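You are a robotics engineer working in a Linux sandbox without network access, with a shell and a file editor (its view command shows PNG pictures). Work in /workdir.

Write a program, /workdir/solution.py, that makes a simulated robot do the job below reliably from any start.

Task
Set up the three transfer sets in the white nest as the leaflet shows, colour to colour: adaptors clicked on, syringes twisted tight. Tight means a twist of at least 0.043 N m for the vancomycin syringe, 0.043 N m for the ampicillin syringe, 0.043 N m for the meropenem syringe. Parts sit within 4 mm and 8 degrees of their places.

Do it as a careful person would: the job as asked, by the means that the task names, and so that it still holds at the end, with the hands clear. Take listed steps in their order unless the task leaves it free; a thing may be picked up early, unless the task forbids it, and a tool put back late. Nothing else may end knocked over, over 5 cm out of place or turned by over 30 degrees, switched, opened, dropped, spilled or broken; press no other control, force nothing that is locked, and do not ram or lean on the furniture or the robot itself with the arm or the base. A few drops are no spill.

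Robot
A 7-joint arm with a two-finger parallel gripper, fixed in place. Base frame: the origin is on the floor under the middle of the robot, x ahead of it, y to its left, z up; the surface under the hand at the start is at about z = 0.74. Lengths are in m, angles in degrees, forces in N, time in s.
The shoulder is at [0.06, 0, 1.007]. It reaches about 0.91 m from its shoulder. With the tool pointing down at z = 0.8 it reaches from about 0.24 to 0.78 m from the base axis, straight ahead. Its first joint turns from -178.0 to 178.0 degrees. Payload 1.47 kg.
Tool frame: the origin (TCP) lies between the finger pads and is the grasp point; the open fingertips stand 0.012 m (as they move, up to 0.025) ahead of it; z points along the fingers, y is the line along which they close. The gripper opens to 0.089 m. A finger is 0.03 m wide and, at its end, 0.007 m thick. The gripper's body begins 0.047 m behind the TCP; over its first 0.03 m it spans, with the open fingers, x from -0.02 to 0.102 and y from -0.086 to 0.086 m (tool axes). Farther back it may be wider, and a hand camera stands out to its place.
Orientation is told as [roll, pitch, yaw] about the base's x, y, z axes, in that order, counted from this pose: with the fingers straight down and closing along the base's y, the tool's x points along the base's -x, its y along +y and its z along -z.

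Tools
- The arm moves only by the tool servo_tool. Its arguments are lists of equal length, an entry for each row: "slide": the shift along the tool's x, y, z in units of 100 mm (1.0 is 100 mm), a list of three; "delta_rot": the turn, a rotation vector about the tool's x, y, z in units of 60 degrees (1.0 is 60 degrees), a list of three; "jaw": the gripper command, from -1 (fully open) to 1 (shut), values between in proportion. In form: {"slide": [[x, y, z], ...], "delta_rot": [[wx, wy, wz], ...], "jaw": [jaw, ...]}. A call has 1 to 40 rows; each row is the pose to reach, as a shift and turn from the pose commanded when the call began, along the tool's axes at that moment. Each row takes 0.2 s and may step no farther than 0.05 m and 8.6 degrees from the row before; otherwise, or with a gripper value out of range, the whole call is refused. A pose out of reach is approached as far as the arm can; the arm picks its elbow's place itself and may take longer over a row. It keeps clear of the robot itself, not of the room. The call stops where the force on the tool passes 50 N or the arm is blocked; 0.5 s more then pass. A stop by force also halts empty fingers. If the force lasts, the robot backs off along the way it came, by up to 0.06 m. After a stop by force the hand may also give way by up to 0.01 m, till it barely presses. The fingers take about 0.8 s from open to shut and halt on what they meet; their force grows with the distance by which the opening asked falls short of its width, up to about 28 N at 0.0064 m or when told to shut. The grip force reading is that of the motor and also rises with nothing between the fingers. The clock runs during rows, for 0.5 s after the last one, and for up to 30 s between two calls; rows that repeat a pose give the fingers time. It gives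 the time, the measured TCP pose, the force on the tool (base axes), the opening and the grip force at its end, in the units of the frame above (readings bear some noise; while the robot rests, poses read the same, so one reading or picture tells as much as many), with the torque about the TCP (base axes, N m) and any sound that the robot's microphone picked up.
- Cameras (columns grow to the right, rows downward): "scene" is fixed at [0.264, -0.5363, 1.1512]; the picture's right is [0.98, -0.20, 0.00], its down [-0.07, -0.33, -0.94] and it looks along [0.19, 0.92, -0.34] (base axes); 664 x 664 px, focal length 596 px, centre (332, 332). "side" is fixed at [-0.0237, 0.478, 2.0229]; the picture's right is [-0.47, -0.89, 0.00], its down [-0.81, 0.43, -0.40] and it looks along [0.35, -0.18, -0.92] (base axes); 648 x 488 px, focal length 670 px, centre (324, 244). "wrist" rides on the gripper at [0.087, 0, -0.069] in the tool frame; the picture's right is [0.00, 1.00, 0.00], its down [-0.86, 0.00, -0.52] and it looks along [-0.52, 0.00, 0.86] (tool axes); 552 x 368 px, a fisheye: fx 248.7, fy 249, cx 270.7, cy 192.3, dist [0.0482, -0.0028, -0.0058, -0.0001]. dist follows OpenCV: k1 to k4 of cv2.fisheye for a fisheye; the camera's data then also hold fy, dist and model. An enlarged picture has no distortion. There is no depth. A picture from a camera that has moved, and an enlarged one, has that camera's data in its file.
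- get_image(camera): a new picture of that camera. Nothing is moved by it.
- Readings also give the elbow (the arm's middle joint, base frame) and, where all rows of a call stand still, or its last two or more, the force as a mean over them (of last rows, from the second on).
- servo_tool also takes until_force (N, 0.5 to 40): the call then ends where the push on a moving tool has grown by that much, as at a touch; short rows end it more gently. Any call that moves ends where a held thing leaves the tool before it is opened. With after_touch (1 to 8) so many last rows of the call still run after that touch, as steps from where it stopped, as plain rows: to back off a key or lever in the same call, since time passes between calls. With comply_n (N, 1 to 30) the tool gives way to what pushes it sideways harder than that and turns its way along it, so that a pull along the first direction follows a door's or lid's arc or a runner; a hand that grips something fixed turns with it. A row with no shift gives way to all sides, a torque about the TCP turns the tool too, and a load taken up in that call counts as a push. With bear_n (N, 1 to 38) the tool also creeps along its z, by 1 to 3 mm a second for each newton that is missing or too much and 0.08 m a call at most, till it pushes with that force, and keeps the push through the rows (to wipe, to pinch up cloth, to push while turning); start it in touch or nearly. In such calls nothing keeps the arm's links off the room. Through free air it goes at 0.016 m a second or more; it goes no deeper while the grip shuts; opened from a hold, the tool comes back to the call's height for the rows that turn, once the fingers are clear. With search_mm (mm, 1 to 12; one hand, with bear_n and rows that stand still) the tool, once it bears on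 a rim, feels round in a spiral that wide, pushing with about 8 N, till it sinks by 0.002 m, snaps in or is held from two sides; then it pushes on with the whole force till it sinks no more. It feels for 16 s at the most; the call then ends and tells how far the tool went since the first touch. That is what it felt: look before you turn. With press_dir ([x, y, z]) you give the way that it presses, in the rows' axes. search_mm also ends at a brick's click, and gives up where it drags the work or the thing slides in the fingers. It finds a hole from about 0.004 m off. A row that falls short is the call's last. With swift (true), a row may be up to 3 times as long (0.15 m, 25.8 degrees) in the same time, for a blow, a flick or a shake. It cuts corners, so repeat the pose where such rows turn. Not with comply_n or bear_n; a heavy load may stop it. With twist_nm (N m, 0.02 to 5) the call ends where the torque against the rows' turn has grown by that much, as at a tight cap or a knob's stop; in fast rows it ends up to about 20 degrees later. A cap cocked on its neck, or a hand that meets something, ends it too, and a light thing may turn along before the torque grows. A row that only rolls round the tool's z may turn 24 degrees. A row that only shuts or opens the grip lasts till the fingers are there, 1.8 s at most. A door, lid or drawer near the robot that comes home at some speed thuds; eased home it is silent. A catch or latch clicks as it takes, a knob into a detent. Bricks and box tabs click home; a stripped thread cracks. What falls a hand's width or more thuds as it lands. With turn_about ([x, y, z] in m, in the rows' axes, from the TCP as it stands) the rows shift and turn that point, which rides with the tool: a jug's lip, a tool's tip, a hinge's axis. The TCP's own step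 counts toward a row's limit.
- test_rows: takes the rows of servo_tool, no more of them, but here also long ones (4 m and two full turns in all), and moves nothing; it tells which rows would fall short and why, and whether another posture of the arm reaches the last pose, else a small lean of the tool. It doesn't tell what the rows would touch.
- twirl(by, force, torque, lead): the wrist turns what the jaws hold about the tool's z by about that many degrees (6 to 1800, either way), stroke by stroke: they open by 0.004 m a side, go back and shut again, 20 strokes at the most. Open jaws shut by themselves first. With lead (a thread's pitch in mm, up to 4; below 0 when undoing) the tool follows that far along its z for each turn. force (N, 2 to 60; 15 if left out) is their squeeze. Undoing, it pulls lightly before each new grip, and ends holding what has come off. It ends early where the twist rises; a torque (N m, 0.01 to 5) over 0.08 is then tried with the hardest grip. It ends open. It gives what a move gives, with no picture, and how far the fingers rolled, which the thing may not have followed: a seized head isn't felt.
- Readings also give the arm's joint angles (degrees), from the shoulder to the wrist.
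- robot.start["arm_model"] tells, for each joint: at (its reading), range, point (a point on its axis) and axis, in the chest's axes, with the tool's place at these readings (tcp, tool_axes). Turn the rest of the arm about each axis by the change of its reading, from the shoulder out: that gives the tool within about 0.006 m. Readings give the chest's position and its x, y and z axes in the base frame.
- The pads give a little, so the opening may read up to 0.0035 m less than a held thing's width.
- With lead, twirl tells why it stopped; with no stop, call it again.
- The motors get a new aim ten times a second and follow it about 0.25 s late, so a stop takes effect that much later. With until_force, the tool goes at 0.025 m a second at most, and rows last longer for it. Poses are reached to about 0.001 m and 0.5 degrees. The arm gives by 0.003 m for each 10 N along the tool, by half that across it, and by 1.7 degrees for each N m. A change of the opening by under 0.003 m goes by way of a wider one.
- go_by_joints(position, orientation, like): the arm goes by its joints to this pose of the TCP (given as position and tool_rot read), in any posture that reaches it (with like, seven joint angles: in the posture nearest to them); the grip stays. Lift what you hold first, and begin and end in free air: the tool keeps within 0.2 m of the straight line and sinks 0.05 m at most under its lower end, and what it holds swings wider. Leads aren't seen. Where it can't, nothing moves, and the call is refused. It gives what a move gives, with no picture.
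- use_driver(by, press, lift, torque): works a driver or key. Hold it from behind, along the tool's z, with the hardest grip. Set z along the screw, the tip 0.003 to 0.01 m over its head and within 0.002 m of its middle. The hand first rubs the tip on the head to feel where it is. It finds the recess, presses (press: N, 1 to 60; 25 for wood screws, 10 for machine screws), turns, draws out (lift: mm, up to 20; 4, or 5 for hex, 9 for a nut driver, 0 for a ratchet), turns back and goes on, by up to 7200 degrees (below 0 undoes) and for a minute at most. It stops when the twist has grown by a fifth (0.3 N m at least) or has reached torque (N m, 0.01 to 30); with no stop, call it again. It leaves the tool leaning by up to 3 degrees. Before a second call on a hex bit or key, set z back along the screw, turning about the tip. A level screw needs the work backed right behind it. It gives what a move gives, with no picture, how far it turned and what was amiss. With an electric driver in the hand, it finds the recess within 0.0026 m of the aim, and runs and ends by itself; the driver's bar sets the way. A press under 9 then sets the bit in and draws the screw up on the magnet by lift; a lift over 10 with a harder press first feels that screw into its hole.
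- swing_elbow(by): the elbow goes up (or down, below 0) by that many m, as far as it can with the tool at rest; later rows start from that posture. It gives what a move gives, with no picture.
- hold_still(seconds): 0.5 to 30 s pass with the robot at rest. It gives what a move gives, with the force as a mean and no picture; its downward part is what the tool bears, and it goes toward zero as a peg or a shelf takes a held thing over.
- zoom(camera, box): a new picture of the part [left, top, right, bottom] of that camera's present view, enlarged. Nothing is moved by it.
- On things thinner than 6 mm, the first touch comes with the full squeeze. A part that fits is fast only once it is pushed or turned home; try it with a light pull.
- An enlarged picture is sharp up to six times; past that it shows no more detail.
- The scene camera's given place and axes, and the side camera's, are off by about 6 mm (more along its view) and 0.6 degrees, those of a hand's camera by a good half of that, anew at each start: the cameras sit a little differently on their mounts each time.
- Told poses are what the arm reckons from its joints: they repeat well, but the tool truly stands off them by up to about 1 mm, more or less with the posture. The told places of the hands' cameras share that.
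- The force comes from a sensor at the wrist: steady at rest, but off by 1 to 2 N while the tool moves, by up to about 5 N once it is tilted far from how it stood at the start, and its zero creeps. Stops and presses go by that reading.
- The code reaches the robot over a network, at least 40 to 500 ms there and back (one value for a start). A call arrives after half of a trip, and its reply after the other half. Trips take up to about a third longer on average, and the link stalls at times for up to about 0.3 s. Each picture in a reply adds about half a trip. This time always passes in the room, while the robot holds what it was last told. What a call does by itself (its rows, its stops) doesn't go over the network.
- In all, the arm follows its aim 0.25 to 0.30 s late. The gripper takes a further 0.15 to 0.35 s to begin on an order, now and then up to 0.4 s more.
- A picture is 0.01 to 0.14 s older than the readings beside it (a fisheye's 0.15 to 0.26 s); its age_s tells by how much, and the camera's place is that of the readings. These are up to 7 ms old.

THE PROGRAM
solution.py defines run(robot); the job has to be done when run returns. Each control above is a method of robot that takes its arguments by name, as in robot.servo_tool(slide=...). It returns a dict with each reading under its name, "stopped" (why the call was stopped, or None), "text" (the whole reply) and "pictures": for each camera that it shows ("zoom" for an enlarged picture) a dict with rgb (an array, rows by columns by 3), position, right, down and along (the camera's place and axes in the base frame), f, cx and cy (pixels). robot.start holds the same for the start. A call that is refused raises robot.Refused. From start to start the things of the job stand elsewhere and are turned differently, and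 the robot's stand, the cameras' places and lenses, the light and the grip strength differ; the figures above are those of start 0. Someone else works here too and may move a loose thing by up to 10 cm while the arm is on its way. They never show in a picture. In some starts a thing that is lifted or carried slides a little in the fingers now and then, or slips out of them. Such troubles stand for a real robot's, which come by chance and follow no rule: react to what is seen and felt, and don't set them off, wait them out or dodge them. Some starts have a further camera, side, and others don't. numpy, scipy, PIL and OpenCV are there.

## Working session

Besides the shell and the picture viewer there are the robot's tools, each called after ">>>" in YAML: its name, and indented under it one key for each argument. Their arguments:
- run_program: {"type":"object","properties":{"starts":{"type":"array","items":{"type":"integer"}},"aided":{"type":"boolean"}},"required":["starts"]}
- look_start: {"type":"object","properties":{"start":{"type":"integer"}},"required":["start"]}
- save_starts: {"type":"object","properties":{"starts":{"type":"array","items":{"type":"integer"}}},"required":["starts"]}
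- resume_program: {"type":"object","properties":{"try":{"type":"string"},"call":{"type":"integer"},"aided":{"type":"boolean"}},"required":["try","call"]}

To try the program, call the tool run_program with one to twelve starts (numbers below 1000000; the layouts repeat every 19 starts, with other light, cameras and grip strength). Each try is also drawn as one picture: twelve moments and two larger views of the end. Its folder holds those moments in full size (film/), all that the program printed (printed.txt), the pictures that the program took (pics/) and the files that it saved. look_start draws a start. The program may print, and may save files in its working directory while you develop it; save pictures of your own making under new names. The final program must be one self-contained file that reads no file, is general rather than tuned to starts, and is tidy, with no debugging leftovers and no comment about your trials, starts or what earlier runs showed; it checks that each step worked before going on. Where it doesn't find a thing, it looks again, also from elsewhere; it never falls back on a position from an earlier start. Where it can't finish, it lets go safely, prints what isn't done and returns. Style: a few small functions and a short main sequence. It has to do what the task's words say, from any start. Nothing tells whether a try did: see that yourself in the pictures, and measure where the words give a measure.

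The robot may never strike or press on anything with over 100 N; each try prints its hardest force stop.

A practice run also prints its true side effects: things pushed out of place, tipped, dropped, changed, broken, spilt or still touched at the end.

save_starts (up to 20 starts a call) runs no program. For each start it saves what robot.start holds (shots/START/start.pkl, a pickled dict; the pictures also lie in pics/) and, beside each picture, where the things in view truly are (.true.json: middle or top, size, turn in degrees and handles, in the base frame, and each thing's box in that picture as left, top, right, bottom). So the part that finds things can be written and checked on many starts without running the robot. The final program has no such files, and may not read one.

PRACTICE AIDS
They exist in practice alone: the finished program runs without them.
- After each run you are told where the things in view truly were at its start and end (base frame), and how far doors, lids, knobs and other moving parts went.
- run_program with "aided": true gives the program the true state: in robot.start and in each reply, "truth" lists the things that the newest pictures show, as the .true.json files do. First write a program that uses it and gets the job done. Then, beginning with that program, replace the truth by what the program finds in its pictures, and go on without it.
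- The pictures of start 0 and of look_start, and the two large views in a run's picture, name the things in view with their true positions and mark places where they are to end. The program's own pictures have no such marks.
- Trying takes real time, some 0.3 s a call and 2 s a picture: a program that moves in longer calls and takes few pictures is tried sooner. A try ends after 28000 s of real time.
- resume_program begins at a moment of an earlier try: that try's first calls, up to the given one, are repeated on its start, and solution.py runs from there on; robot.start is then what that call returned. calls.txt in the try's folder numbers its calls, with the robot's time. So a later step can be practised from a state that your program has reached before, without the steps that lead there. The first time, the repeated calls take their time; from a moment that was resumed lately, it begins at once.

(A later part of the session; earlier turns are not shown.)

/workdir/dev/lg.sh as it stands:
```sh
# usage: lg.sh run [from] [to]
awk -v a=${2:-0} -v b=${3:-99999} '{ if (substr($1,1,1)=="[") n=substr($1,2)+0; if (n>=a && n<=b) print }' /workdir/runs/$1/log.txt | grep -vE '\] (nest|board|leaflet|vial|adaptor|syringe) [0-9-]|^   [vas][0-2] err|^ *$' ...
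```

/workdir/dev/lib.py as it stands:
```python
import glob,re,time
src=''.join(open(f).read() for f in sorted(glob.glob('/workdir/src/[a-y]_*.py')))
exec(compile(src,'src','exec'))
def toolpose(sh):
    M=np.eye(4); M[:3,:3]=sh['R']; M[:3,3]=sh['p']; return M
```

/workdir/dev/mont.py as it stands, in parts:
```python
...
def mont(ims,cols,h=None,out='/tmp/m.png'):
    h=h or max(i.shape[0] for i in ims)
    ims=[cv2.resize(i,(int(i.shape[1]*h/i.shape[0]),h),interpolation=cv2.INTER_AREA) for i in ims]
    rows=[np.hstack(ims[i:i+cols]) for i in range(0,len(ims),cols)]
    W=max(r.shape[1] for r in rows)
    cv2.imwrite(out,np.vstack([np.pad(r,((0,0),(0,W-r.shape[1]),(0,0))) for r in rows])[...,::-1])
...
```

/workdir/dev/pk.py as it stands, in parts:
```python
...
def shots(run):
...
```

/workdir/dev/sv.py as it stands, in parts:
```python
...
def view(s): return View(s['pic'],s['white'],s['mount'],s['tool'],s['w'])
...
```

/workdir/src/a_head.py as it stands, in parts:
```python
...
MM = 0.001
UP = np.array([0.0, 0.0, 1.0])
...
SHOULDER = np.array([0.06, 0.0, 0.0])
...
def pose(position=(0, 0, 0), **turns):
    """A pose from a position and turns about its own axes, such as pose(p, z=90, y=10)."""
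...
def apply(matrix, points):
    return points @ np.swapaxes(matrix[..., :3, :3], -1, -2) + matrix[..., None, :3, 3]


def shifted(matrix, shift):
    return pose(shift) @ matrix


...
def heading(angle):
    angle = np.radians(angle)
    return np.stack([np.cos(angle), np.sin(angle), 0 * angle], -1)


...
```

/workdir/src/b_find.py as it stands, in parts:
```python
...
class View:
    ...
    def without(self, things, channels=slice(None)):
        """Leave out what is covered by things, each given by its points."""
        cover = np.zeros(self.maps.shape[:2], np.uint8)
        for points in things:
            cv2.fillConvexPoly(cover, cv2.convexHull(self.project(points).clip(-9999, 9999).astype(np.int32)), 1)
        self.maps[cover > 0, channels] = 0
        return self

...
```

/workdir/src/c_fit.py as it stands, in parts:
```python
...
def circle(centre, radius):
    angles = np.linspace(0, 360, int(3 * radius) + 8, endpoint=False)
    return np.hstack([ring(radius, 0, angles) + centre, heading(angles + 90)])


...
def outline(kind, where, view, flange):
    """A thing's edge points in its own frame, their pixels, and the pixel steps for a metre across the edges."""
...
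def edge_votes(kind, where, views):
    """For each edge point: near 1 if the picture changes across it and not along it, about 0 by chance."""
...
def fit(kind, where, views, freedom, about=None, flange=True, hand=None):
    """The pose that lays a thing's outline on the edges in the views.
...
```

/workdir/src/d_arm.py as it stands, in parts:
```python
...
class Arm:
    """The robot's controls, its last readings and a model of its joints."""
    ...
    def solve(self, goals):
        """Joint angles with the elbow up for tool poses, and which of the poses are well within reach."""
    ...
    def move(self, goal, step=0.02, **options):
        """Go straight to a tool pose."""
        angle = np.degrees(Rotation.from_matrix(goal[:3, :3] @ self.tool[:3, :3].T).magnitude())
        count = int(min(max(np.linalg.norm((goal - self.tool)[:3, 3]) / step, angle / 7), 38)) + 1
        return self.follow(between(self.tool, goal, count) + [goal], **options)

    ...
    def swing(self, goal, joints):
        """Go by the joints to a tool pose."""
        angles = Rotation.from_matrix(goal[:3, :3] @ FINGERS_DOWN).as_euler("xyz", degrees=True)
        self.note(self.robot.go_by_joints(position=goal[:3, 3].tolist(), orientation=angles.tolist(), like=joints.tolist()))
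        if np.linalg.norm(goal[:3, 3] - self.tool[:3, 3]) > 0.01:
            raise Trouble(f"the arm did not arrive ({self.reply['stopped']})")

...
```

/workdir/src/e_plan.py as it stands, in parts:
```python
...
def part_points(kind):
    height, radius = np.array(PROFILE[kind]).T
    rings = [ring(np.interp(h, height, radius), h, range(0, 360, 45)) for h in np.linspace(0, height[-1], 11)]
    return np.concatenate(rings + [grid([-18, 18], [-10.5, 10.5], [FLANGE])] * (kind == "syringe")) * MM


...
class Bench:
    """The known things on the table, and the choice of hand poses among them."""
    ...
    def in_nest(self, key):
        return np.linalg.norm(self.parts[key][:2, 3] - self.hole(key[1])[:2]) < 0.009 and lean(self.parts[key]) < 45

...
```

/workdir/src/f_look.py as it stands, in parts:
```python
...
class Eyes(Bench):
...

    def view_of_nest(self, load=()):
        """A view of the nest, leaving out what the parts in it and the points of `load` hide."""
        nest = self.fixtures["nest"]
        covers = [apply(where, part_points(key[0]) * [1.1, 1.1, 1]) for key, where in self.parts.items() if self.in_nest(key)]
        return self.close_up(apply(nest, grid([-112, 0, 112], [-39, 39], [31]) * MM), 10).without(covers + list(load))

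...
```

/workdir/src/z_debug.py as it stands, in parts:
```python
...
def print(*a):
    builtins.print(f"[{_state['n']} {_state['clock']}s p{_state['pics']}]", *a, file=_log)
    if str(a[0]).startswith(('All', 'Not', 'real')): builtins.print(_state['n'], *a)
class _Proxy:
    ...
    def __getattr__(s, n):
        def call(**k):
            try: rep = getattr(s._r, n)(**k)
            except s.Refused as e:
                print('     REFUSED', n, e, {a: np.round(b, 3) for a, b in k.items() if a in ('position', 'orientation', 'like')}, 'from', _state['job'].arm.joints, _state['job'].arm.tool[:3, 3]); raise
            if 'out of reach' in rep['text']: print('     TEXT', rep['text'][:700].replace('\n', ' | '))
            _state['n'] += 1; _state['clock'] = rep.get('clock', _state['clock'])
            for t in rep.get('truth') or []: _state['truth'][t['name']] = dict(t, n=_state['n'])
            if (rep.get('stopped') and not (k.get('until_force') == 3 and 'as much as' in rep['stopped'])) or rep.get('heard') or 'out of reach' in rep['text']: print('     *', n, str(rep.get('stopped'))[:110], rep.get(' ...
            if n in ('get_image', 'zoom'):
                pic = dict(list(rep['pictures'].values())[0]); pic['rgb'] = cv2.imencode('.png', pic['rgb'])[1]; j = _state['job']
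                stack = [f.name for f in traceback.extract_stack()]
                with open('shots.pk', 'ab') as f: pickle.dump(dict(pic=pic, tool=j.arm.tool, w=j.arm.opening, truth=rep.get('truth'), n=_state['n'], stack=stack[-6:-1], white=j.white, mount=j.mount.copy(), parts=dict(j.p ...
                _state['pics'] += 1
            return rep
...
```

```bash
cd /workdir; for r in 21 28 29; do echo == $r; sh dev/lg.sh 023_start$r | grep -vE 'nest votes|moved nest|backing|HOLD|hover|unloaded|NEST|nest support|SURVEY|REACH' | sed -n '/grasp (.syringe/,$p' | head -48; done
```

```text
== 21
269 p72 grasp ('syringe', 2) 0.11 (0, 0.021)
277 p73 TAKEN s2 err [-0.1 -0.4 -1.] lean 0.2/0 yaw 0 w 0.0209 held [-0.0002 0. 0.0968] 179.9
280 p74 in hand 0.86 [-0.1 0.1 1.1] -0.1
283 p75 touch gap 0.0008
284 p75 stroke 105 6 twist 0.01 [-0.2 -0.3 6.4] None [0.0464 -0.5709 -0.9939]
296 p79 INSPECT s2 err [-0.4 -0.4 -0.7] lean 0.6/0 yaw 0
302 p79 stroke 181 16 twist 0.01 [1.2 -1. 12.3] None [-0.8316 -0.1322 -6.0982]
309 p79 Looking again: there is no clear way for the arm.
311 p80 Looking again: it found no way there; nothing moved.
374 p101 review ('syringe', 2) 0.86
382 p105 INSPECT s2 err [-0.3 -0.2 -1.1] lean 0.1/0 yaw 0
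388 p105 stroke 48 16 twist -0.009 [-1.8 0.7 17.] None [-0.3248 -1.3318 -0.8903]
396 p105 stroke 180 16 twist -0.0 [1.2 -0.4 13.8] None [-0.8335 -0.3008 -6.0911]
403 p105 Looking again: there is no clear way for the arm.
406 p106 * go_by_joints the held thing left the tool; the commanded pose is now the measured one None [3.1, 4.0, -3.5] 
406 p106 Looking again: the arm did not arrive (the held thing left the tool; the commanded pose is now the measured one).
459 p124 review ('syringe', 2) 0.0
459 p124 review ('adaptor', 2) 0.13
459 p124 review ('vial', 2) 0.01
471 p128 Looking again: the red vial is not where it was thought to be.
525 p146 review ('vial', 2) 0.11
525 p146 Looking again: the red vial was not found.
588 p167 review ('vial', 2) 0.06
588 p167 Looking again: the red vial was not found.
589 p167 Not done: red vial, red adaptor, blue syringe, green syringe, red syringe
589 p167 real 1363 cpu 114
== 28
264 p73 grasp ('syringe', 0) 0.43 (10, 0.021)
272 p74 TAKEN s0 err [0.9 -0.5 -0.5] lean 0.3/0 yaw 0 w 0.0209 held [-0.014 0. 0.0956] 170.2
276 p75 in hand 0.78 [-0.1 -0.4 0.5] -0.2
282 p77 in hand 0.72 [-0.2 -0.1 -0.1] -0.2
282 p77 touch gap 0.0049
284 p77 search gap 0.0049 [0.0009 -0.0001]
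287 p78 caught 0.5951 0.5432
291 p79 in hand 0.72 [-0.2 -0. 0.3] -0.2
296 p81 in hand 0.69 [-0.2 -0. -0.1] -0.2
296 p81 touch gap 0.0051
298 p81 search gap 0.0005 [0.0008 -0.0004]
299 p81 stroke 49 6 twist -0.015 [-1.1 3.1 5.7] None [-1.7054 0.2539 -0.3747]
311 p85 INSPECT s0 err [0.2 -0.4 -0.9] lean 1.5/1 yaw -0
313 p85 Looking again: it found no way there; nothing moved.
367 p103 review ('syringe', 0) 0.87
375 p107 INSPECT s0 err [0.4 -0.6 -0.7] lean 1.5/1 yaw 0
377 p107 Looking again: it found no way there; nothing moved.
440 p128 review ('syringe', 0) 0.87
448 p132 INSPECT s0 err [0.5 -0.4 -1.] lean 1.5/1 yaw 0
450 p132 Looking again: it found no way there; nothing moved.
522 p156 review ('syringe', 0) 0.86
530 p160 INSPECT s0 err [0.4 -0.7 -1.2] lean 1.5/1 yaw 0
532 p160 Looking again: it found no way there; nothing moved.
586 p178 review ('syringe', 0) 0.86
594 p182 INSPECT s0 err [0.2 -0.6 -0.9] lean 1.6/1 yaw 0
596 p182 Looking again: it found no way there; nothing moved.
650 p200 review ('syringe', 0) 0.87
658 p204 INSPECT s0 err [0.4 -0.5 -1.1] lean 1.5/1 yaw 0
660 p204 Looking again: it found no way there; nothing moved.
723 p225 review ('syringe', 0) 0.87
731 p229 INSPECT s0 err [0.4 -0.4 -1.1] lean 1.5/1 yaw 0
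733 p229 Looking again: it found no way there; nothing moved.
734 p229 Not done: blue syringe, green syringe, red syringe
734 p229 real 1545 cpu 114
== 29
272 p72 grasp ('syringe', 1) 0.21 (0, 0.021)
280 p73 TAKEN s1 err [-0.1 -0. -0.] lean 0.1/0 yaw 0 w 0.0208 held [-0.0001 0. 0.0972] 179.9
284 p74 in hand 0.69 [-0.2 -0. -0.6] -0.3
287 p75 touch gap -0.0007
288 p75 stroke 135 6 twist 0.01 [0.2 -0.2 7.4] None [0.4855 0.8188 -1.1992]
300 p79 INSPECT s1 err [-0.5 -0.2 0.2] lean 0.4/0 yaw 0
306 p79 stroke 180 16 twist 0.011 [1.6 -0.2 14.3] None [-0.0146 -1.2509 -3.2797]
315 p79 stroke 71 16 twist 0.009 [-1.9 -0.7 16.4] None [0.0135 -0.356 -0.5908]
323 p79 stroke 180 16 twist 0.11 [0.1 0. 15.4] None [1.3233 0.5901 -1.4904]
335 p83 INSPECT s1 err [-0.6 -0.1 -0.5] lean 0.2/0 yaw 0
341 p85 INSPECT s0 err [-0.5 0.3 -0.5] lean 0.1/0 yaw 0
341 p85 grasp ('syringe', 0) 0.18 (0, 0.021)
349 p86 TAKEN s0 err [-0.4 -0.1 -1.3] lean 0.1/0 yaw -0 w 0.0208 held [-0.0004 0. 0.097] 179.9
353 p87 in hand 0.74 [-0.7 0.7 0.9] 359.9
359 p88 touch gap 0.0006
360 p88 stroke 150 6 twist 0.012 [0.5 -1.4 6.2] None [2.1032 -0.4392 -1.3919]
372 p92 INSPECT s0 err [0.2 0.1 -0.2] lean 0.0/0 yaw -0
378 p92 stroke 180 16 twist -0.0 [1.3 0.4 13.8] None [0.0442 -1.4632 -1.6898]
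385 p92 Looking again: there is no clear way for the arm.
391 p93 Looking again: there is no clear way for the arm.
454 p114 review ('syringe', 0) 0.84
462 p118 INSPECT s0 err [0. 0.1 0.1] lean 0.5/1 yaw 0
468 p118 stroke 82 16 twist 0.01 [-0.9 -0.6 15.5] None [-0.1 -0.4897 -0.8064]
476 p118 stroke 180 16 twist -0.021 [1.1 0.7 14.1] None [-0.3098 -1.1251 -1.4873]
483 p118 Looking again: there is no clear way for the arm.
558 p142 review ('syringe', 0) 0.83
566 p146 INSPECT s0 err [-0.1 0.1 0.] lean 0.1/0 yaw 1
572 p146 stroke 82 16 twist 0.091 [-0.8 -1. 16.7] None [0.4307 0.5877 -0.8904]
584 p150 INSPECT s0 err [0.1 0.2 -0.3] lean 0.4/0 yaw 0
590 p152 INSPECT s2 err [-0.1 -0.2 -0.3] lean 0.1/0 yaw -0
590 p152 grasp ('syringe', 2) 0.13 (0, 0.021)
598 p153 TAKEN s2 err [-0.7 -0.1 0.] lean 0.2/0 yaw -0 w 0.0208 held [0.0003 0. 0.0978] 179.8
603 p154 in hand 0.76 [-0.1 -0.2 0.6] 359.7
609 p155 touch gap 0.0007
610 p155 stroke 135 6 twist 0.01 [-0.3 0.8 6.4] None [0.8444 0.5941 -1.1996]
622 p159 INSPECT s2 err [-0.7 0.7 0.2] lean 0.2/0 yaw -0
628 p159 stroke 180 16 twist -0.009 [-2.3 -1. 10.8] None [-0.2136 2.4966 -17.4998]
638 p159 stroke 61 16 twist 0.01 [-0.4 -0.3 17.6] None [1.3266 1.4931 -1.29]
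646 p159 stroke 180 16 twist 0.111 [-0.4 -0.8 16.8] None [1.3654 -0.3514 -1.4892]
658 p163 INSPECT s2 err [0.1 0.4 0.1] lean 1.5/1 yaw 1
666 p167 INSPECT s0 err [0.2 0.2 -0.3] lean 0.4/0 yaw 0
674 p171 INSPECT s1 err [0.1 0. -0.1] lean 0.2/0 yaw 0
675 p171 All three sets are fitted and tight.
675 p171 real 1529 cpu 123
```

```bash
cd /workdir; sh dev/lg.sh 023_start31 150 300 | grep -E "votes|moved|a0|s0|gap|caught|stroke"; sed -n 284,300p runs/023_start31/calls.txt;  sh dev/lg.sh 023_start28 150 300 | grep -E "votes|moved|a0|s0|gap|caught|stroke"; cat dev/pk.py; cat dev/sv.py; cat dev/mont.py
```

```text
152 p44 nest votes 805 875 [-1.1 0.1]
152 p44 moved nest err [-0.1 0.4] yaw -0.1 at [0.616 0.088]
160 p46 INSPECT a0 err [0.5 0.4 0.4] lean 0.4/0
169 p47 TAKEN a0 err [0.6 0.3 0.3] lean 0.2/0 w 0.0148 held [-0.0004 0. 0.0424] 179.8
173 p48 HOLD a0 err [1.1 0.8 0.7] lean 0.2/0 q [14.1 30.6 0.8 87. -0.7 62. 5.6]
174 p49 nest votes 312 349 [0.4 0.2]
179 p49 touch gap 0.0012
192 p53 nest votes 842 906 [0.9 0.1]
192 p53 moved nest err [0.9 0.5] yaw -0.0 at [0.616 0.088]
192 p53 INSPECT a0 err [0.9 0.2 0.2] lean 0.6/1
212 p58 nest votes 346 405 [-1.2 0.2]
217 p58 touch gap 0.0010
230 p62 nest votes 784 884 [-0.7 -0.2]
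230 p62 moved nest err [0.2 0.3] yaw -0.1 at [0.616 0.088]
249 p67 nest votes 286 328 [-0.2 0.5]
253 p68 touch gap 0.0023
255 p68 search gap -0.0024 [0.0011 -0.0033]
268 p72 nest votes 879 942 [0.3 -0.1]
268 p72 moved nest err [0.5 0.2] yaw -0.1 at [0.616 0.088]
274 p74 INSPECT s0 err [0.9 0.6 -0.1] lean 0.3/0 yaw 1
282 p75 TAKEN s0 err [0.7 1. -0.2] lean 0.3/0 yaw 1 w 0.0208 held [-0.0003 0. 0.0974] 179.9
286 p76 HOLD s0 err [1. 0. -0.9] lean 0.4/1 yaw -0 q [15. 28.2 -0.7 76.9 0.5 75. -22.6]
287 p77 nest votes 214 328 [5.3 4.3]
287 p77 moved nest err [5.8 4.5] yaw -0.1 at [0.616 0.088]
291 p78 HOLD s0 err [1.1 0.1 0.3] lean 0.2/0 yaw -0 q [15.4 29.7 -0.6 79.8 0. 70.2 -22.]
291 p78 touch gap 0.0053
293 p78 search gap 0.0053 [0.0014 0.0004]
296 p79 caught 0.3282 0.4886
298 p79 stroke 150 6 twist 0.01 [0.4 -1.6 5.8] None [-0.2729 -2.1461 0.0984]
284 494.0 s go_by_joints
285 495.2 s hold_still
286 495.3 s zoom
287 498.0 s zoom
288 499.9 s servo_tool
289 501.6 s servo_tool
290 502.7 s hold_still
291 502.8 s zoom
292 522.2 s servo_tool
293 524.5 s servo_tool
294 525.9 s servo_tool
295 527.1 s hold_still
296 527.2 s zoom
297 529.1 s servo_tool
298 534.8 s servo_tool
299 537.0 s servo_tool
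300 538.3 s servo_tool
155 p45 INSPECT a0 err [0.5 -0.2 -0.2] lean 0.1/0
163 p46 TAKEN a0 err [0.5 0. 0.1] lean 0.2/0 w 0.0148 held [-0.0042 0. 0.0454] 170.0
167 p47 HOLD a0 err [-0.1 0.1 0.] lean 0.1/0 q [5. 47. -0.3 62.2 -0.5 60.9 4.]
168 p48 nest votes 183 277 [2.4 -2.8]
168 p48 moved nest err [2.6 -3.5] yaw -0.2 at [0.715 0.017]
172 p49 HOLD a0 err [0.6 -0.7 -1.3] lean 0.1/0 q [4.9 49. -0.5 63.8 -0.4 57.3 4.3]
172 p49 touch gap 0.0037
174 p49 search gap -0.0023 [-0.0041 0.0016]
187 p53 nest votes 833 954 [-2.1 2.6]
187 p53 moved nest err [0.4 -0.9] yaw -0.2 at [0.715 0.017]
187 p53 INSPECT a0 err [0.3 -0.8 -0.7] lean 0.3/0
206 p58 nest votes 279 303 [-0.3 0.4]
208 p58 touch gap -0.0004
221 p62 nest votes 809 874 [-0.3 -0.1]
221 p62 moved nest err [0.1 -1.] yaw -0.2 at [0.715 0.017]
240 p67 nest votes 361 390 [-0.1 0.4]
245 p67 touch gap 0.0008
258 p71 nest votes 808 865 [-0.2 0.3]
258 p71 moved nest err [-0. -0.7] yaw -0.2 at [0.715 0.017]
264 p73 INSPECT s0 err [0.7 -0.2 -0.4] lean 0.2/0 yaw 1
272 p74 TAKEN s0 err [0.9 -0.5 -0.5] lean 0.3/0 yaw 0 w 0.0209 held [-0.014 0. 0.0956] 170.2
276 p75 HOLD s0 err [0.6 -0. 0.6] lean 0.5/1 yaw 1 q [3.4 47.6 2.2 48.3 -1.1 74.4 -3.6]
277 p76 nest votes 206 289 [1.9 -2.3]
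277 p76 moved nest err [1.9 -3.1] yaw -0.3 at [0.715 0.017]
282 p77 HOLD s0 err [0.6 -0.5 -0.] lean 0.2/0 yaw 1 q [3. 46.8 2.3 54.8 -0.9 68.3 -3.9]
282 p77 touch gap 0.0049
284 p77 search gap 0.0049 [0.0009 -0.0001]
287 p78 caught 0.5951 0.5432
291 p79 HOLD s0 err [0.2 -0.1 0.8] lean 0.0/0 yaw -0 q [2.9 47.3 2.4 49. -0.8 73.5 -4.1]
292 p80 nest votes 197 257 [0.4 -0.1]
296 p81 HOLD s0 err [0.9 -0. 0.2] lean 0.2/0 yaw -0 q [2.8 46.4 2.4 55.4 -0.7 67.9 -4.1]
296 p81 touch gap 0.0051
298 p81 search gap 0.0005 [0.0008 -0.0004]
299 p81 stroke 49 6 twist -0.015 [-1.1 3.1 5.7] None [-1.7054 0.2539 -0.3747]
import pickle, cv2, glob, numpy as np
def shots(run):
    out=[]
    with open(glob.glob(f'/workdir/runs/{run}/shots.pk')[0],'rb') as f:
        while True:
            try: s=pickle.load(f)
            except EOFError: break
            s['pic']['rgb']=cv2.imdecode(s['pic']['rgb'],1); out.append(s)
    return out
import sys; sys.path.insert(0,'/workdir/dev')
from pk import *
from lib import *
from mont import mont
def key(n):
    c=0 if 'vanco' in n or 'blue' in n else 1 if 'ampi' in n or 'green' in n else 2 if 'mero' in n or 'red' in n else None
    if c is None: return None
    return ('adaptor' if 'adaptor' in n else 'syringe' if 'syringe' in n else 'vial',c)
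def survey(run,k=0):
    S=shots(run); idx=[i for i,s in enumerate(S) if 'overview' in s['stack']]
    groups=[]
    for i in idx:
        if groups and groups[-1][-1]==i-1: groups[-1].append(i)
        else: groups.append([i])
    g=groups[k]; nxt=[s for s in S[g[-1]+1:] if 'measure_nest' not in s['stack']]
    ref=nxt[0] if nxt else S[-1]
    T={}
    for s in S[g[0]-1:g[-1]+1]:
        for t in s['truth'] or []: T[key(t['name']) or t['name']]=t
    views=[View(S[i]['pic'],ref['white'],ref['mount'],S[i]['tool'],S[i]['w']) for i in g]
    return views,T,ref,[S[i] for i in g]
def crops(views,p,half=0.06,size=130):
    out=[];m=[]
    for v in views:
        c=v.project(np.array([p],float))[0]; r=half*v.camera['f']/np.linalg.norm(v.eye-p)
        M=np.array([[2*r/size,0,c[0]-r],[0,2*r/size,c[1]-r]])
        f=lambda im:cv2.warpAffine(im,M,(size,size),flags=cv2.INTER_LINEAR|cv2.WARP_INVERSE_MAP)
        out.append(f(np.clip(v.rgb*150,0,255).astype(np.uint8))); m.append(f(np.ascontiguousarray(v.maps[...,[2,1,0]])))
    return out,m
def view(s): return View(s['pic'],s['white'],s['mount'],s['tool'],s['w'])
def draw(v,kind,W,flange=False,col=(255,255,0),im=None):
    im=np.clip(v.rgb*150,0,255).astype(np.uint8) if im is None else im
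    local,_=outline(kind,apply(np.linalg.inv(W),v.eye[None])[0],flange)
    for p in v.project(apply(W,local)): cv2.circle(im,tuple(int(round(x)) for x in p),1,col,-1)
    return im
import sys,pickle,cv2,numpy as np
def mont(ims,cols,h=None,out='/tmp/m.png'):
    h=h or max(i.shape[0] for i in ims)
    ims=[cv2.resize(i,(int(i.shape[1]*h/i.shape[0]),h),interpolation=cv2.INTER_AREA) for i in ims]
    rows=[np.hstack(ims[i:i+cols]) for i in range(0,len(ims),cols)]
    W=max(r.shape[1] for r in rows)
    cv2.imwrite(out,np.vstack([np.pad(r,((0,0),(0,W-r.shape[1]),(0,0))) for r in rows])[...,::-1])
if __name__=='__main__':
    S=pickle.load(open(sys.argv[1]+'/shots.pkl','rb'))
    if len(sys.argv)==2:
        for i,s in enumerate(S): print(i,s['cam'],s['tag'],s['pic']['rgb'].shape,s['pic']['f'],s['p'],s['w'])
    else: mont([S[int(i)]['pic']['rgb'] for i in sys.argv[2].split(',')],int(sys.argv[3]),int(sys.argv[4]) if len(sys.argv)>4 else None)
```

```bash
cd /workdir; export OMP_NUM_THREADS=1; cat > dev/t13.py <<'E'
from sv import *
np.set_printoptions(precision=2,suppress=True,linewidth=200)
ims=[]
for run in sorted(glob.glob('/workdir/runs/023*')):
    S=shots(run.split('/')[-1])
    for s in S:
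        if 'view_of_nest' in s['stack'] and 'insert' in s['stack']:
            v=view(s); nest=s['fixtures']['nest']
            J=Bench.__new__(Bench); J.parts=s['parts']; J.fixtures=s['fixtures']
            cov=[apply(w,part_points(k[0])*[1.1,1.1,1]) for k,w in J.parts.items() if J.in_nest(k)]+[apply(s['tool']@s['held'],part_points(s['key'][0])*[1.1,1.1,1])]
            v.without(cov)
            v0=edge_votes('nest',nest,[v]); f=fit('nest',nest,[v],(3,3,0,0,0,1.5)); v1=edge_votes('nest',f,[v])
            far=[edge_votes('nest',fit('nest',nest@pose(d*heading(a)),[v],(3,3,0,0,0,1.5)),[v]).mean() for d in (0.02,0.06) for a in (10.,100.,200.,300.)]
            print(run[-7:],s['n'],s['key'],len(v0),round(v0.mean(),2),round(v1.mean(),2),((f-nest)[:2,3]/MM),np.array(far))
            if np.abs((f-nest)[:2,3]).max()>0.0015 or v1.mean()<0.7:
                im=np.clip(v.rgb*150,0,255).astype(np.uint8)
                for W,c in((nest,(255,255,0)),(f,(255,0,255))):
                    for p in outline('nest',W,v,True)[1]: cv2.circle(im,tuple(int(round(x)) for x in p),1,c,-1)
                ims.append(im)
mont(ims[:6],2,360)
E
cd dev; python3 t13.py
```

```text
start21 68 ('vial', 2) 582 0.58 0.92 [-0.01 -1.67] [0.47 0.22 0.43 0.09 0.09 0.08 0.09 0.17]
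start21 103 ('vial', 0) 438 0.37 0.92 [ 1.2  -1.75] [0.46 0.26 0.18 0.1  0.18 0.13 0.05 0.13]
start21 142 ('vial', 1) 335 0.63 0.88 [-1.06 -1.09] [ 0.38  0.11  0.49  0.05  0.21  0.18  0.06 -0.  ]
start21 173 ('adaptor', 0) 387 0.44 0.92 [ 0.36 -1.73] [0.42 0.24 0.59 0.14 0.18 0.2  0.09 0.02]
start21 210 ('adaptor', 2) 378 0.77 0.87 [-0.44 -1.48] [0.56 0.25 0.51 0.12 0.19 0.13 0.11 0.08]
start21 247 ('adaptor', 1) 315 0.48 0.92 [ 0.41 -1.54] [0.37 0.23 0.53 0.16 0.17 0.18 0.07 0.05]
start21 281 ('syringe', 2) 433 0.76 0.92 [ 0.11 -1.19] [ 0.36  0.25  0.52  0.15  0.16  0.14  0.08 -0.03]
start28 70 ('vial', 0) 298 0.77 0.64 [ 0.12 -0.5 ] [ 0.38  0.22  0.53  0.09  0.09  0.15  0.06 -0.03]
start28 103 ('vial', 1) 379 0.51 0.93 [-0.93  1.3 ] [ 0.2   0.23  0.46  0.09  0.12  0.1   0.06 -0.02]
start28 135 ('vial', 2) 380 0.68 0.89 [-1.11  0.73] [ 0.31  0.21  0.5   0.09  0.03  0.14  0.05 -0.  ]
start28 168 ('adaptor', 0) 241 0.74 0.69 [ 1.45 -1.95] [ 0.44  0.29  0.48  0.07  0.3   0.15  0.05 -0.03]
start28 206 ('adaptor', 1) 304 0.51 0.67 [-0.46 -0.15] [ 0.2   0.24  0.46  0.11  0.06  0.18  0.08 -0.01]
start28 240 ('adaptor', 2) 390 0.7 0.83 [-1.02  0.87] [ 0.28  0.21  0.52  0.14  0.1   0.13  0.07 -0.01]
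start28 277 ('syringe', 0) 263 0.65 0.73 [ 1.11 -1.51] [ 0.47  0.25  0.38  0.07  0.06  0.14  0.03 -0.05]
start28 292 ('syringe', 0) 258 0.67 0.76 [-0.79  0.34] [ 0.5   0.29  0.39  0.09  0.07  0.14  0.02 -0.02]
start29 68 ('vial', 0) 501 0.58 0.91 [1.19 0.4 ] [ 0.34  0.15  0.15  0.05  0.09  0.14 -0.07  0.21]
start29 104 ('vial', 1) 345 0.73 0.9 [0.71 0.66] [0.3  0.23 0.18 0.04 0.26 0.21 0.08 0.02]
start29 141 ('vial', 2) 380 0.77 0.89 [0.84 0.78] [ 0.39  0.17  0.5   0.06  0.18  0.18  0.07 -0.03]
start29 176 ('adaptor', 0) 364 0.41 0.82 [2.02 3.18] [0.54 0.24 0.58 0.12 0.22 0.21 0.08 0.05]
start29 212 ('adaptor', 1) 338 0.84 0.91 [0.6  0.56] [0.49 0.28 0.48 0.08 0.13 0.2  0.06 0.07]
start29 249 ('adaptor', 2) 334 0.73 0.88 [0.91 0.76] [0.44 0.34 0.56 0.07 0.09 0.19 0.06 0.03]
start29 285 ('syringe', 1) 405 0.71 0.92 [0.97 0.49] [0.5  0.25 0.48 0.14 0.18 0.23 0.1  0.06]
start29 354 ('syringe', 0) 277 0.63 0.88 [1.18 0.64] [ 0.41  0.21  0.29  0.1   0.32  0.21  0.07 -0.03]
start29 604 ('syringe', 2) 370 0.82 0.9 [0.59 0.9 ] [0.37 0.27 0.51 0.1  0.19 0.22 0.12 0.02]
start30 69 ('vial', 0) 647 0.8 0.91 [-1.21 -0.08] [ 0.44  0.24  0.27  0.09 -0.04  0.18  0.16 -0.01]
start30 105 ('vial', 2) 559 0.53 0.92 [-1.6  -0.41] [ 0.55  0.17  0.18  0.13 -0.06  0.17  0.15  0.06]
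start30 141 ('vial', 1) 474 0.78 0.92 [-1.48  0.51] [ 0.55  0.31  0.3   0.18 -0.11  0.08  0.13 -0.04]
start30 173 ('adaptor', 1) 420 0.83 0.95 [-1.24  0.  ] [ 0.53  0.24  0.22  0.11 -0.08  0.1   0.13 -0.04]
start30 208 ('adaptor', 0) 422 0.9 0.92 [-0.8  -0.07] [ 0.55  0.28  0.23  0.11 -0.06  0.1   0.21 -0.06]
start30 243 ('adaptor', 2) 428 0.75 0.92 [-1.16 -0.3 ] [ 0.54  0.25  0.25  0.13 -0.07  0.08  0.14 -0.04]
start30 278 ('syringe', 1) 467 0.66 0.92 [-1.25 -0.46] [ 0.54  0.23  0.33  0.12 -0.03  0.1   0.14  0.05]
start30 417 ('syringe', 0) 393 0.91 0.96 [-1.3   0.66] [ 0.78  0.21  0.77  0.17 -0.02  0.33  0.14 -0.02]
start31 70 ('vial', 1) 498 0.69 0.91 [-1.02 -0.41] [ 0.18  0.2   0.4   0.04  0.15  0.12  0.04 -0.02]
start31 102 ('vial', 0) 289 0.82 0.87 [-0.53 -0.44] [ 0.3   0.19  0.43 -0.02  0.31  0.18  0.03 -0.02]
start31 134 ('vial', 2) 369 0.55 0.92 [-1.44 -0.84] [ 0.62  0.19  0.67  0.16  0.06  0.16  0.08 -0.04]
start31 174 ('adaptor', 0) 349 0.88 0.79 [1.47 3.36] [0.28 0.23 0.54 0.17 0.25 0.2  0.09 0.06]
start31 212 ('adaptor', 2) 391 0.54 0.68 [ 1.44 -1.19] [ 0.37  0.18  0.51  0.13  0.07  0.14  0.05 -0.03]
start31 249 ('adaptor', 1) 316 0.77 0.58 [ 2.78 -1.68] [ 0.33  0.23  0.46  0.1   0.24  0.17  0.07 -0.03]
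start31 287 ('syringe', 0) 265 0.78 0.72 [ 2.63 -1.18] [ 0.45  0.2   0.52  0.08  0.36  0.17  0.06 -0.03]
start31 391 ('syringe', 2) 421 0.56 0.89 [-1.33  0.05] [ 0.3   0.15  0.51  0.14  0.03  0.21  0.08 -0.01]
start32 68 ('vial', 2) 676 0.54 0.92 [ 1.62 -0.06] [ 0.45  0.18  0.19  0.13  0.06  0.15  0.09 -0.06]
start32 102 ('vial', 0) 473 0.4 0.93 [ 1.72 -0.37] [ 0.5   0.32  0.39  0.17  0.07  0.15  0.13 -0.08]
start32 135 ('vial', 1) 474 0.43 0.93 [ 1.88 -0.56] [ 0.54  0.32  0.47  0.09  0.05  0.1   0.09 -0.06]
start32 168 ('adaptor', 2) 440 0.5 0.93 [ 1.7  -0.15] [ 0.49  0.29  0.25  0.12  0.12  0.08  0.05 -0.05]
start32 202 ('adaptor', 0) 431 0.37 0.94 [ 1.7  -0.17] [ 0.54  0.33  0.41  0.18  0.12  0.15  0.15 -0.06]
start32 313 ('adaptor', 1) 423 0.43 0.93 [1.7  0.15] [ 0.51  0.31  0.34  0.22  0.12  0.11  0.16 -0.05]
start32 350 ('syringe', 1) 461 0.49 0.95 [1.45 0.64] [ 0.51  0.3   0.26  0.16  0.06  0.09  0.14 -0.06]
start33 152 ('vial', 2) 463 0.62 0.93 [ 0.17 -1.28] [ 0.52  0.13  0.45  0.1  -0.1   0.24  0.1  -0.02]
start33 188 ('vial', 1) 388 0.31 0.89 [ 1.36 -2.16] [ 0.52  0.19 -0.04  0.12  0.31  0.16  0.07  0.07]
start34 70 ('vial', 2) 584 0.58 0.94 [ 1.27 -0.07] [ 0.42  0.26  0.24  0.11  0.12  0.11  0.04 -0.07]
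start34 104 ('vial', 1) 346 0.85 0.92 [ 0.53 -0.19] [ 0.41  0.22  0.53  0.06  0.23  0.18 -0.01 -0.03]
start34 137 ('vial', 0) 323 0.41 0.91 [1.3  0.18] [ 0.54  0.18  0.6   0.17  0.15  0.18  0.16 -0.03]
start34 169 ('adaptor', 1) 342 0.53 0.94 [ 1.12 -0.01] [0.51 0.29 0.54 0.12 0.08 0.15 0.08 0.02]
start34 203 ('adaptor', 2) 349 0.54 0.91 [ 0.98 -0.08] [ 0.52  0.22  0.07  0.11  0.24  0.18 -0.01 -0.03]
start34 299 ('adaptor', 0) 336 0.83 0.93 [0.46 0.58] [ 0.56  0.24  0.53  0.13  0.14  0.18  0.14 -0.02]
start34 336 ('syringe', 2) 432 0.48 0.92 [1.28 0.43] [ 0.5   0.24  0.21  0.12  0.11  0.14  0.1  -0.04]
start35 68 ('vial', 1) 487 0.28 0.95 [-0.65  1.63] [0.53 0.17 0.26 0.15 0.07 0.14 0.13 0.06]
start35 102 ('vial', 2) 300 0.3 0.92 [-1.    1.33] [ 0.58  0.25  0.47  0.21 -0.13  0.15  0.07 -0.05]
start35 137 ('vial', 0) 388 0.22 0.94 [-0.9   1.22] [ 0.59  0.14  0.26  0.11 -0.06  0.16  0.09  0.23]
start35 173 ('adaptor', 1) 466 0.46 0.88 [-0.9   1.13] [0.48 0.32 0.29 0.11 0.09 0.15 0.15 0.03]
start35 209 ('adaptor', 2) 425 0.48 0.92 [-0.55  1.52] [ 0.64  0.39  0.3   0.18 -0.04  0.04  0.13 -0.03]
start35 246 ('adaptor', 0) 389 0.54 0.94 [-0.92  0.87] [ 0.59  0.19  0.21  0.1  -0.04  0.09  0.13  0.19]
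start35 281 ('syringe', 1) 404 0.49 0.76 [-1.75  1.32] [ 0.3   0.25  0.55  0.1   0.09  0.15  0.14 -0.03]
start35 377 ('syringe', 2) 292 0.34 0.63 [-2.07  2.96] [ 0.39  0.17  0.29  0.16  0.38  0.15  0.16 -0.04]
start35 584 ('vial', 2) 375 0.73 0.91 [-0.74  1.35] [0.51 0.35 0.46 0.19 0.52 0.14 0.16 0.2 ]
```

View /tmp/m.png

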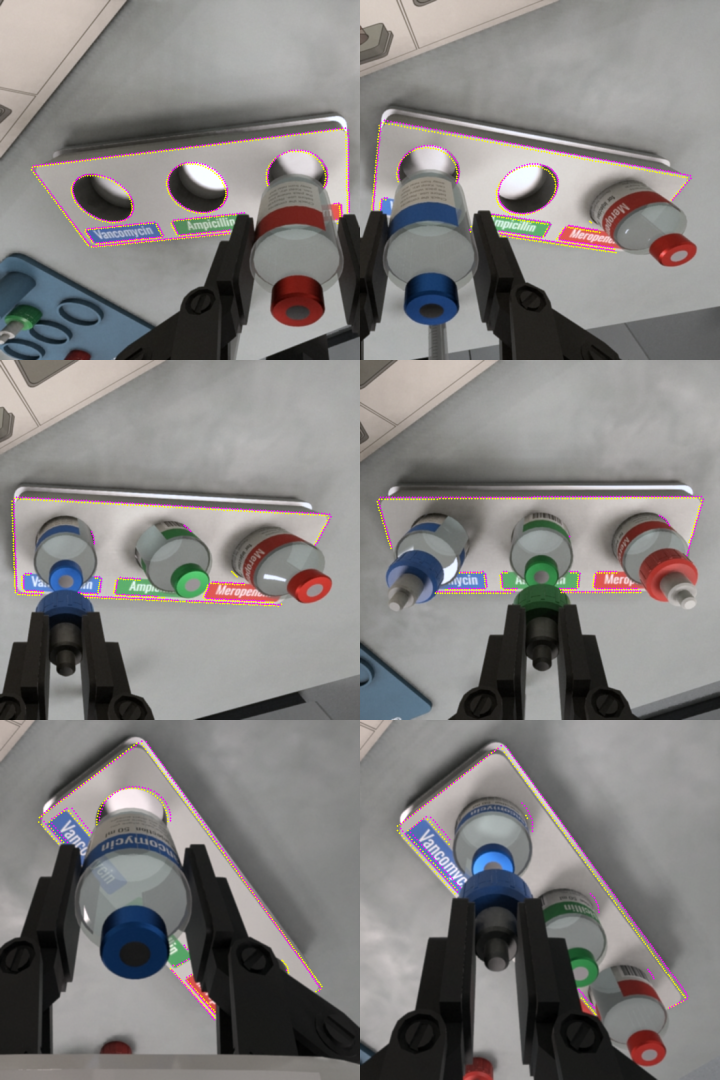

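```bash
cd /workdir; cat src/a_head.py src/d_arm.py > solution.py; cat >> solution.py <<'E'

def run(robot):
    np.set_printoptions(precision=1,suppress=True,linewidth=200)
    arm=Arm(robot)
    arm.move(shifted(arm.tool, max(1.07 - arm.tool[2, 3], 0) * UP))
    for r,z,slant,roll in ((0.43,1.06,50,0),(0.36,1.06,8,0),(0.5,1.06,20,0),(0.4,0.95,0,0),(0.4,0.95,0,90),(0.4,0.95,0,-90),(0.55,0.95,0,0),(0.7,0.95,0,0),(0.32,0.93,0,140)):
        last=None
        for a in range(96,140,3):
            goal=pose(SHOULDER + r * heading(a*1.0) + z * UP, z=a, x=180, y=slant)@pose(z=roll)
            q,ok=arm.solve(goal[None])
            try: arm.swing(goal,q[0])
            except robot.Refused as e: break
            except Trouble as e: print(e); break
            if abs(arm.joints[2])>5: print('  other posture',a,arm.joints); break
            last=(a,arm.joints)
        print(r,z,slant,roll,last,a)
        goal=pose(SHOULDER + 0.45 * heading(95.) + 1.06 * UP, z=95, x=180); arm.swing(goal,arm.solve(goal[None])[0][0])
E
```

```text
(no output)
```

>>> run_program:
  starts: [37]
  aided: true

```text
start 37: the program ran to its end; ended at 81 s after 55 calls; force stops 0; side effects: none; picture: runs/026_start37/film.png
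truly, at the start (base frame, m): vial nest middle [0.351, 0.326, 0.755], turned -126.0 degrees; open vancomycin vial middle [-0.014, 0.696, 0.776], turned 169.0 degrees; open ampicillin vial middle [0.282, 0.501, 0.776], turned 120.0 degrees; open meropenem vial middle [-0.032, 0.582, 0.776], turned -158.0 degrees; blue vial adaptor middle [0.246, 0.37, 0.758], turned 6.0 degrees; vancomycin syringe middle [0.116, 0.656, 0.804], turned 40.0 degrees; green vial adaptor middle [0.208, 0.414, 0.758], turned 108.0 degrees; ampicillin syringe middle [0.195, 0.78, 0.75], turned -15.0 degrees; red vial adaptor middle [0.062, 0.482, 0.758], turned 104.0 degrees; meropenem syringe middle [0.023, 0.521, 0.797], turned -165.0 degrees; transfer set board middle [0.138, 0.597, 0.763], turned -45.0 degrees
truly, at the end (base frame, m): vial nest middle [0.351, 0.326, 0.755], turned -126.0 degrees; open vancomycin vial middle [-0.014, 0.696, 0.776], turned 169.0 degrees; open ampicillin vial middle [0.282, 0.501, 0.776], turned 120.0 degrees; open meropenem vial middle [-0.032, 0.582, 0.776], turned -158.0 degrees; blue vial adaptor middle [0.246, 0.37, 0.758], turned 6.0 degrees; vancomycin syringe middle [0.116, 0.656, 0.804], turned 40.0 degrees; green vial adaptor middle [0.208, 0.414, 0.758], turned 108.0 degrees; ampicillin syringe middle [0.195, 0.78, 0.75], turned -15.0 degrees; red vial adaptor middle [0.062, 0.482, 0.758], turned 104.0 degrees; meropenem syringe middle [0.023, 0.521, 0.797], turned -165.0 degrees; transfer set board middle [0.138, 0.597, 0.763], turned -45.0 degrees
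0.43 1.06 50 0 (111, array([110.5, -38.8,   0.9, 159.5,   1.9,   9.2,  -1.3])) 114
0.36 1.06 8 0 (111, array([108.1, -30. ,   2.3, 131.6,   1.3,  70.3,  -1.1])) 114
  other posture 108 [102.6 -11.    5.1 120.1   1.4  50.9  -0.9]
0.5 1.06 20 0 (105, array([101.5, -11.2,   3.3, 120.2,   0.8,  50.9,  -0.5])) 108
  other posture 102 [ 95.9 -12.4   5.8 133.    1.3  59.2  -1. ]
0.4 0.95 0 0 (99, array([ 94.7, -12.2,   4.2, 132.8,   0.8,  59.2,  -0.5])) 102
  other posture 99 [ 93.6 -12.1   5.1 132.7   1.2  59.5  88.9]
0.4 0.95 0 90 (96, array([ 92.5, -12.2,   3.3, 132.7,   0.8,  59.5,  89.1])) 99
  other posture 114 [108.3 -12.    5.3 132.6   1.5  59.6 -91.4]
0.4 0.95 0 -90 (111, array([107.1, -12.1,   3.7, 132.6,   1.1,  59.6, -90.9])) 114
  other posture 105 [99.5 16.1  6.1 99.4 -1.8 64.6  1.4]
0.55 0.95 0 0 (102, array([98. , 16.1,  4.5, 99.5, -1.3, 64.6,  1. ])) 105
  other posture 99 [-79.2 -63.5 171.3  22.    7.8  94.4  -1.4]
0.7 0.95 0 0 (96, array([95.5, 60.2,  1.6, 28. , -1.5, 91.5,  0.6])) 99
0.32 0.93 0 140 (111, array([107.1, -27.4,   3.5, 149.1,   2.1,  58.3, 138. ])) 114
```

```bash
cd /workdir; export OMP_NUM_THREADS=1; grep -A10 SURVEY runs/023_start32/log.txt | head -24 | cut -c1-120; grep -E "^\[(22|23)" runs/023_start32/log.txt | cut -c1-150; cat > dev/t14.py <<'E'
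from sv import *
S=shots(sys.argv[1]); a,b=int(sys.argv[2]),int(sys.argv[3])
ims=[]
for s in S:
    if a<=s['n']<=b and 'view_of' in s['stack']:
        v=view(s); k,W=s['cur'][:2]
        im=np.clip(v.rgb*150,0,255).astype(np.uint8)
        for p in outline(k[0],W,v,True)[1]: cv2.circle(im,tuple(int(round(x)) for x in p),1,(255,255,0),-1)
        cv2.putText(im,f"{s['n']} {k}",(5,20),0,0.6,(255,0,0),2); ims.append(im)
mont(ims[:8],4,330)
E
cd dev; python3 t14.py 023_start32 226 237
```

```text
[50 72.4s p16]   SURVEY mount [-0.0026  0.0011 -0.004   0.0027 -0.0013 -0.0002] nest [0.6908 0.005 ] 122.94 [0.691, 0.00
   s0 err [ 0.5  1.5 -0.5] lean 3.2/0 yaw -53
   a0 err [-0.5  0.8  1.1] lean 3.2/0
   v0 err [-0.2 -0.3  0.8] lean 2.0/0
   a1 err [1. 2. 1.] lean 5.6/0
   s1 err [-0.7  0.5 -1. ] lean 1.5/0 yaw -23
   v1 err [-0.1  1.8 -0.4] lean 1.2/0
   a2 err [0.6 0.6 2.7] lean 2.3/0
   v2 err [-0.9  0.3  1.7] lean 2.6/0
   s2 err [ 4.3 27.5  1.2] lean 50.8/54 yaw -15
[56 95.0s p18]    backing ('vial', 2) 0.92
--
[292 514.6s p85]   SURVEY mount [-0.0026  0.0011 -0.004   0.0027 -0.0013 -0.0002] nest [0.6908 0.005 ] 122.95 [0.691, 0.
   v2 err [ 0.4 -0.4  0.5] lean 0.0/0
   v0 err [ 0.9 -0.5  0.1] lean 0.3/0
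   v1 err [0.5 0.  0.4] lean 0.1/0
   a2 err [ 0.4 -0.1  0. ] lean 1.0/1
   a0 err [ 0.6  0.3 -0. ] lean 0.6/1
   s0 err [0.8 0.9 0.2] lean 3.3/0 yaw -53
   a1 err [0.3 1.  1.7] lean 4.3/0
   s1 err [-0.8  0.2  0. ] lean 2.9/0 yaw -23
   s2 err [  23.4 -252.7   28.6] lean 9.1/54 yaw -27
[299 532.4s p87]    backing ('adaptor', 1) 0.84
--
[225 394.3s p63]    backing ('adaptor', 1) 0.82
[225 394.3s p63]   INSPECT a1 err [-0.2  0.7  0.3] lean 0.0/0
[225 394.3s p63]    grasp ('adaptor', 1) inf None
[231 408.5s p65]    backing ('syringe', 2) 0.24
[237 425.8s p67]    backing ('syringe', 2) 0.17
[237 425.8s p67] Looking again: the red syringe is not where it was thought to be.
```

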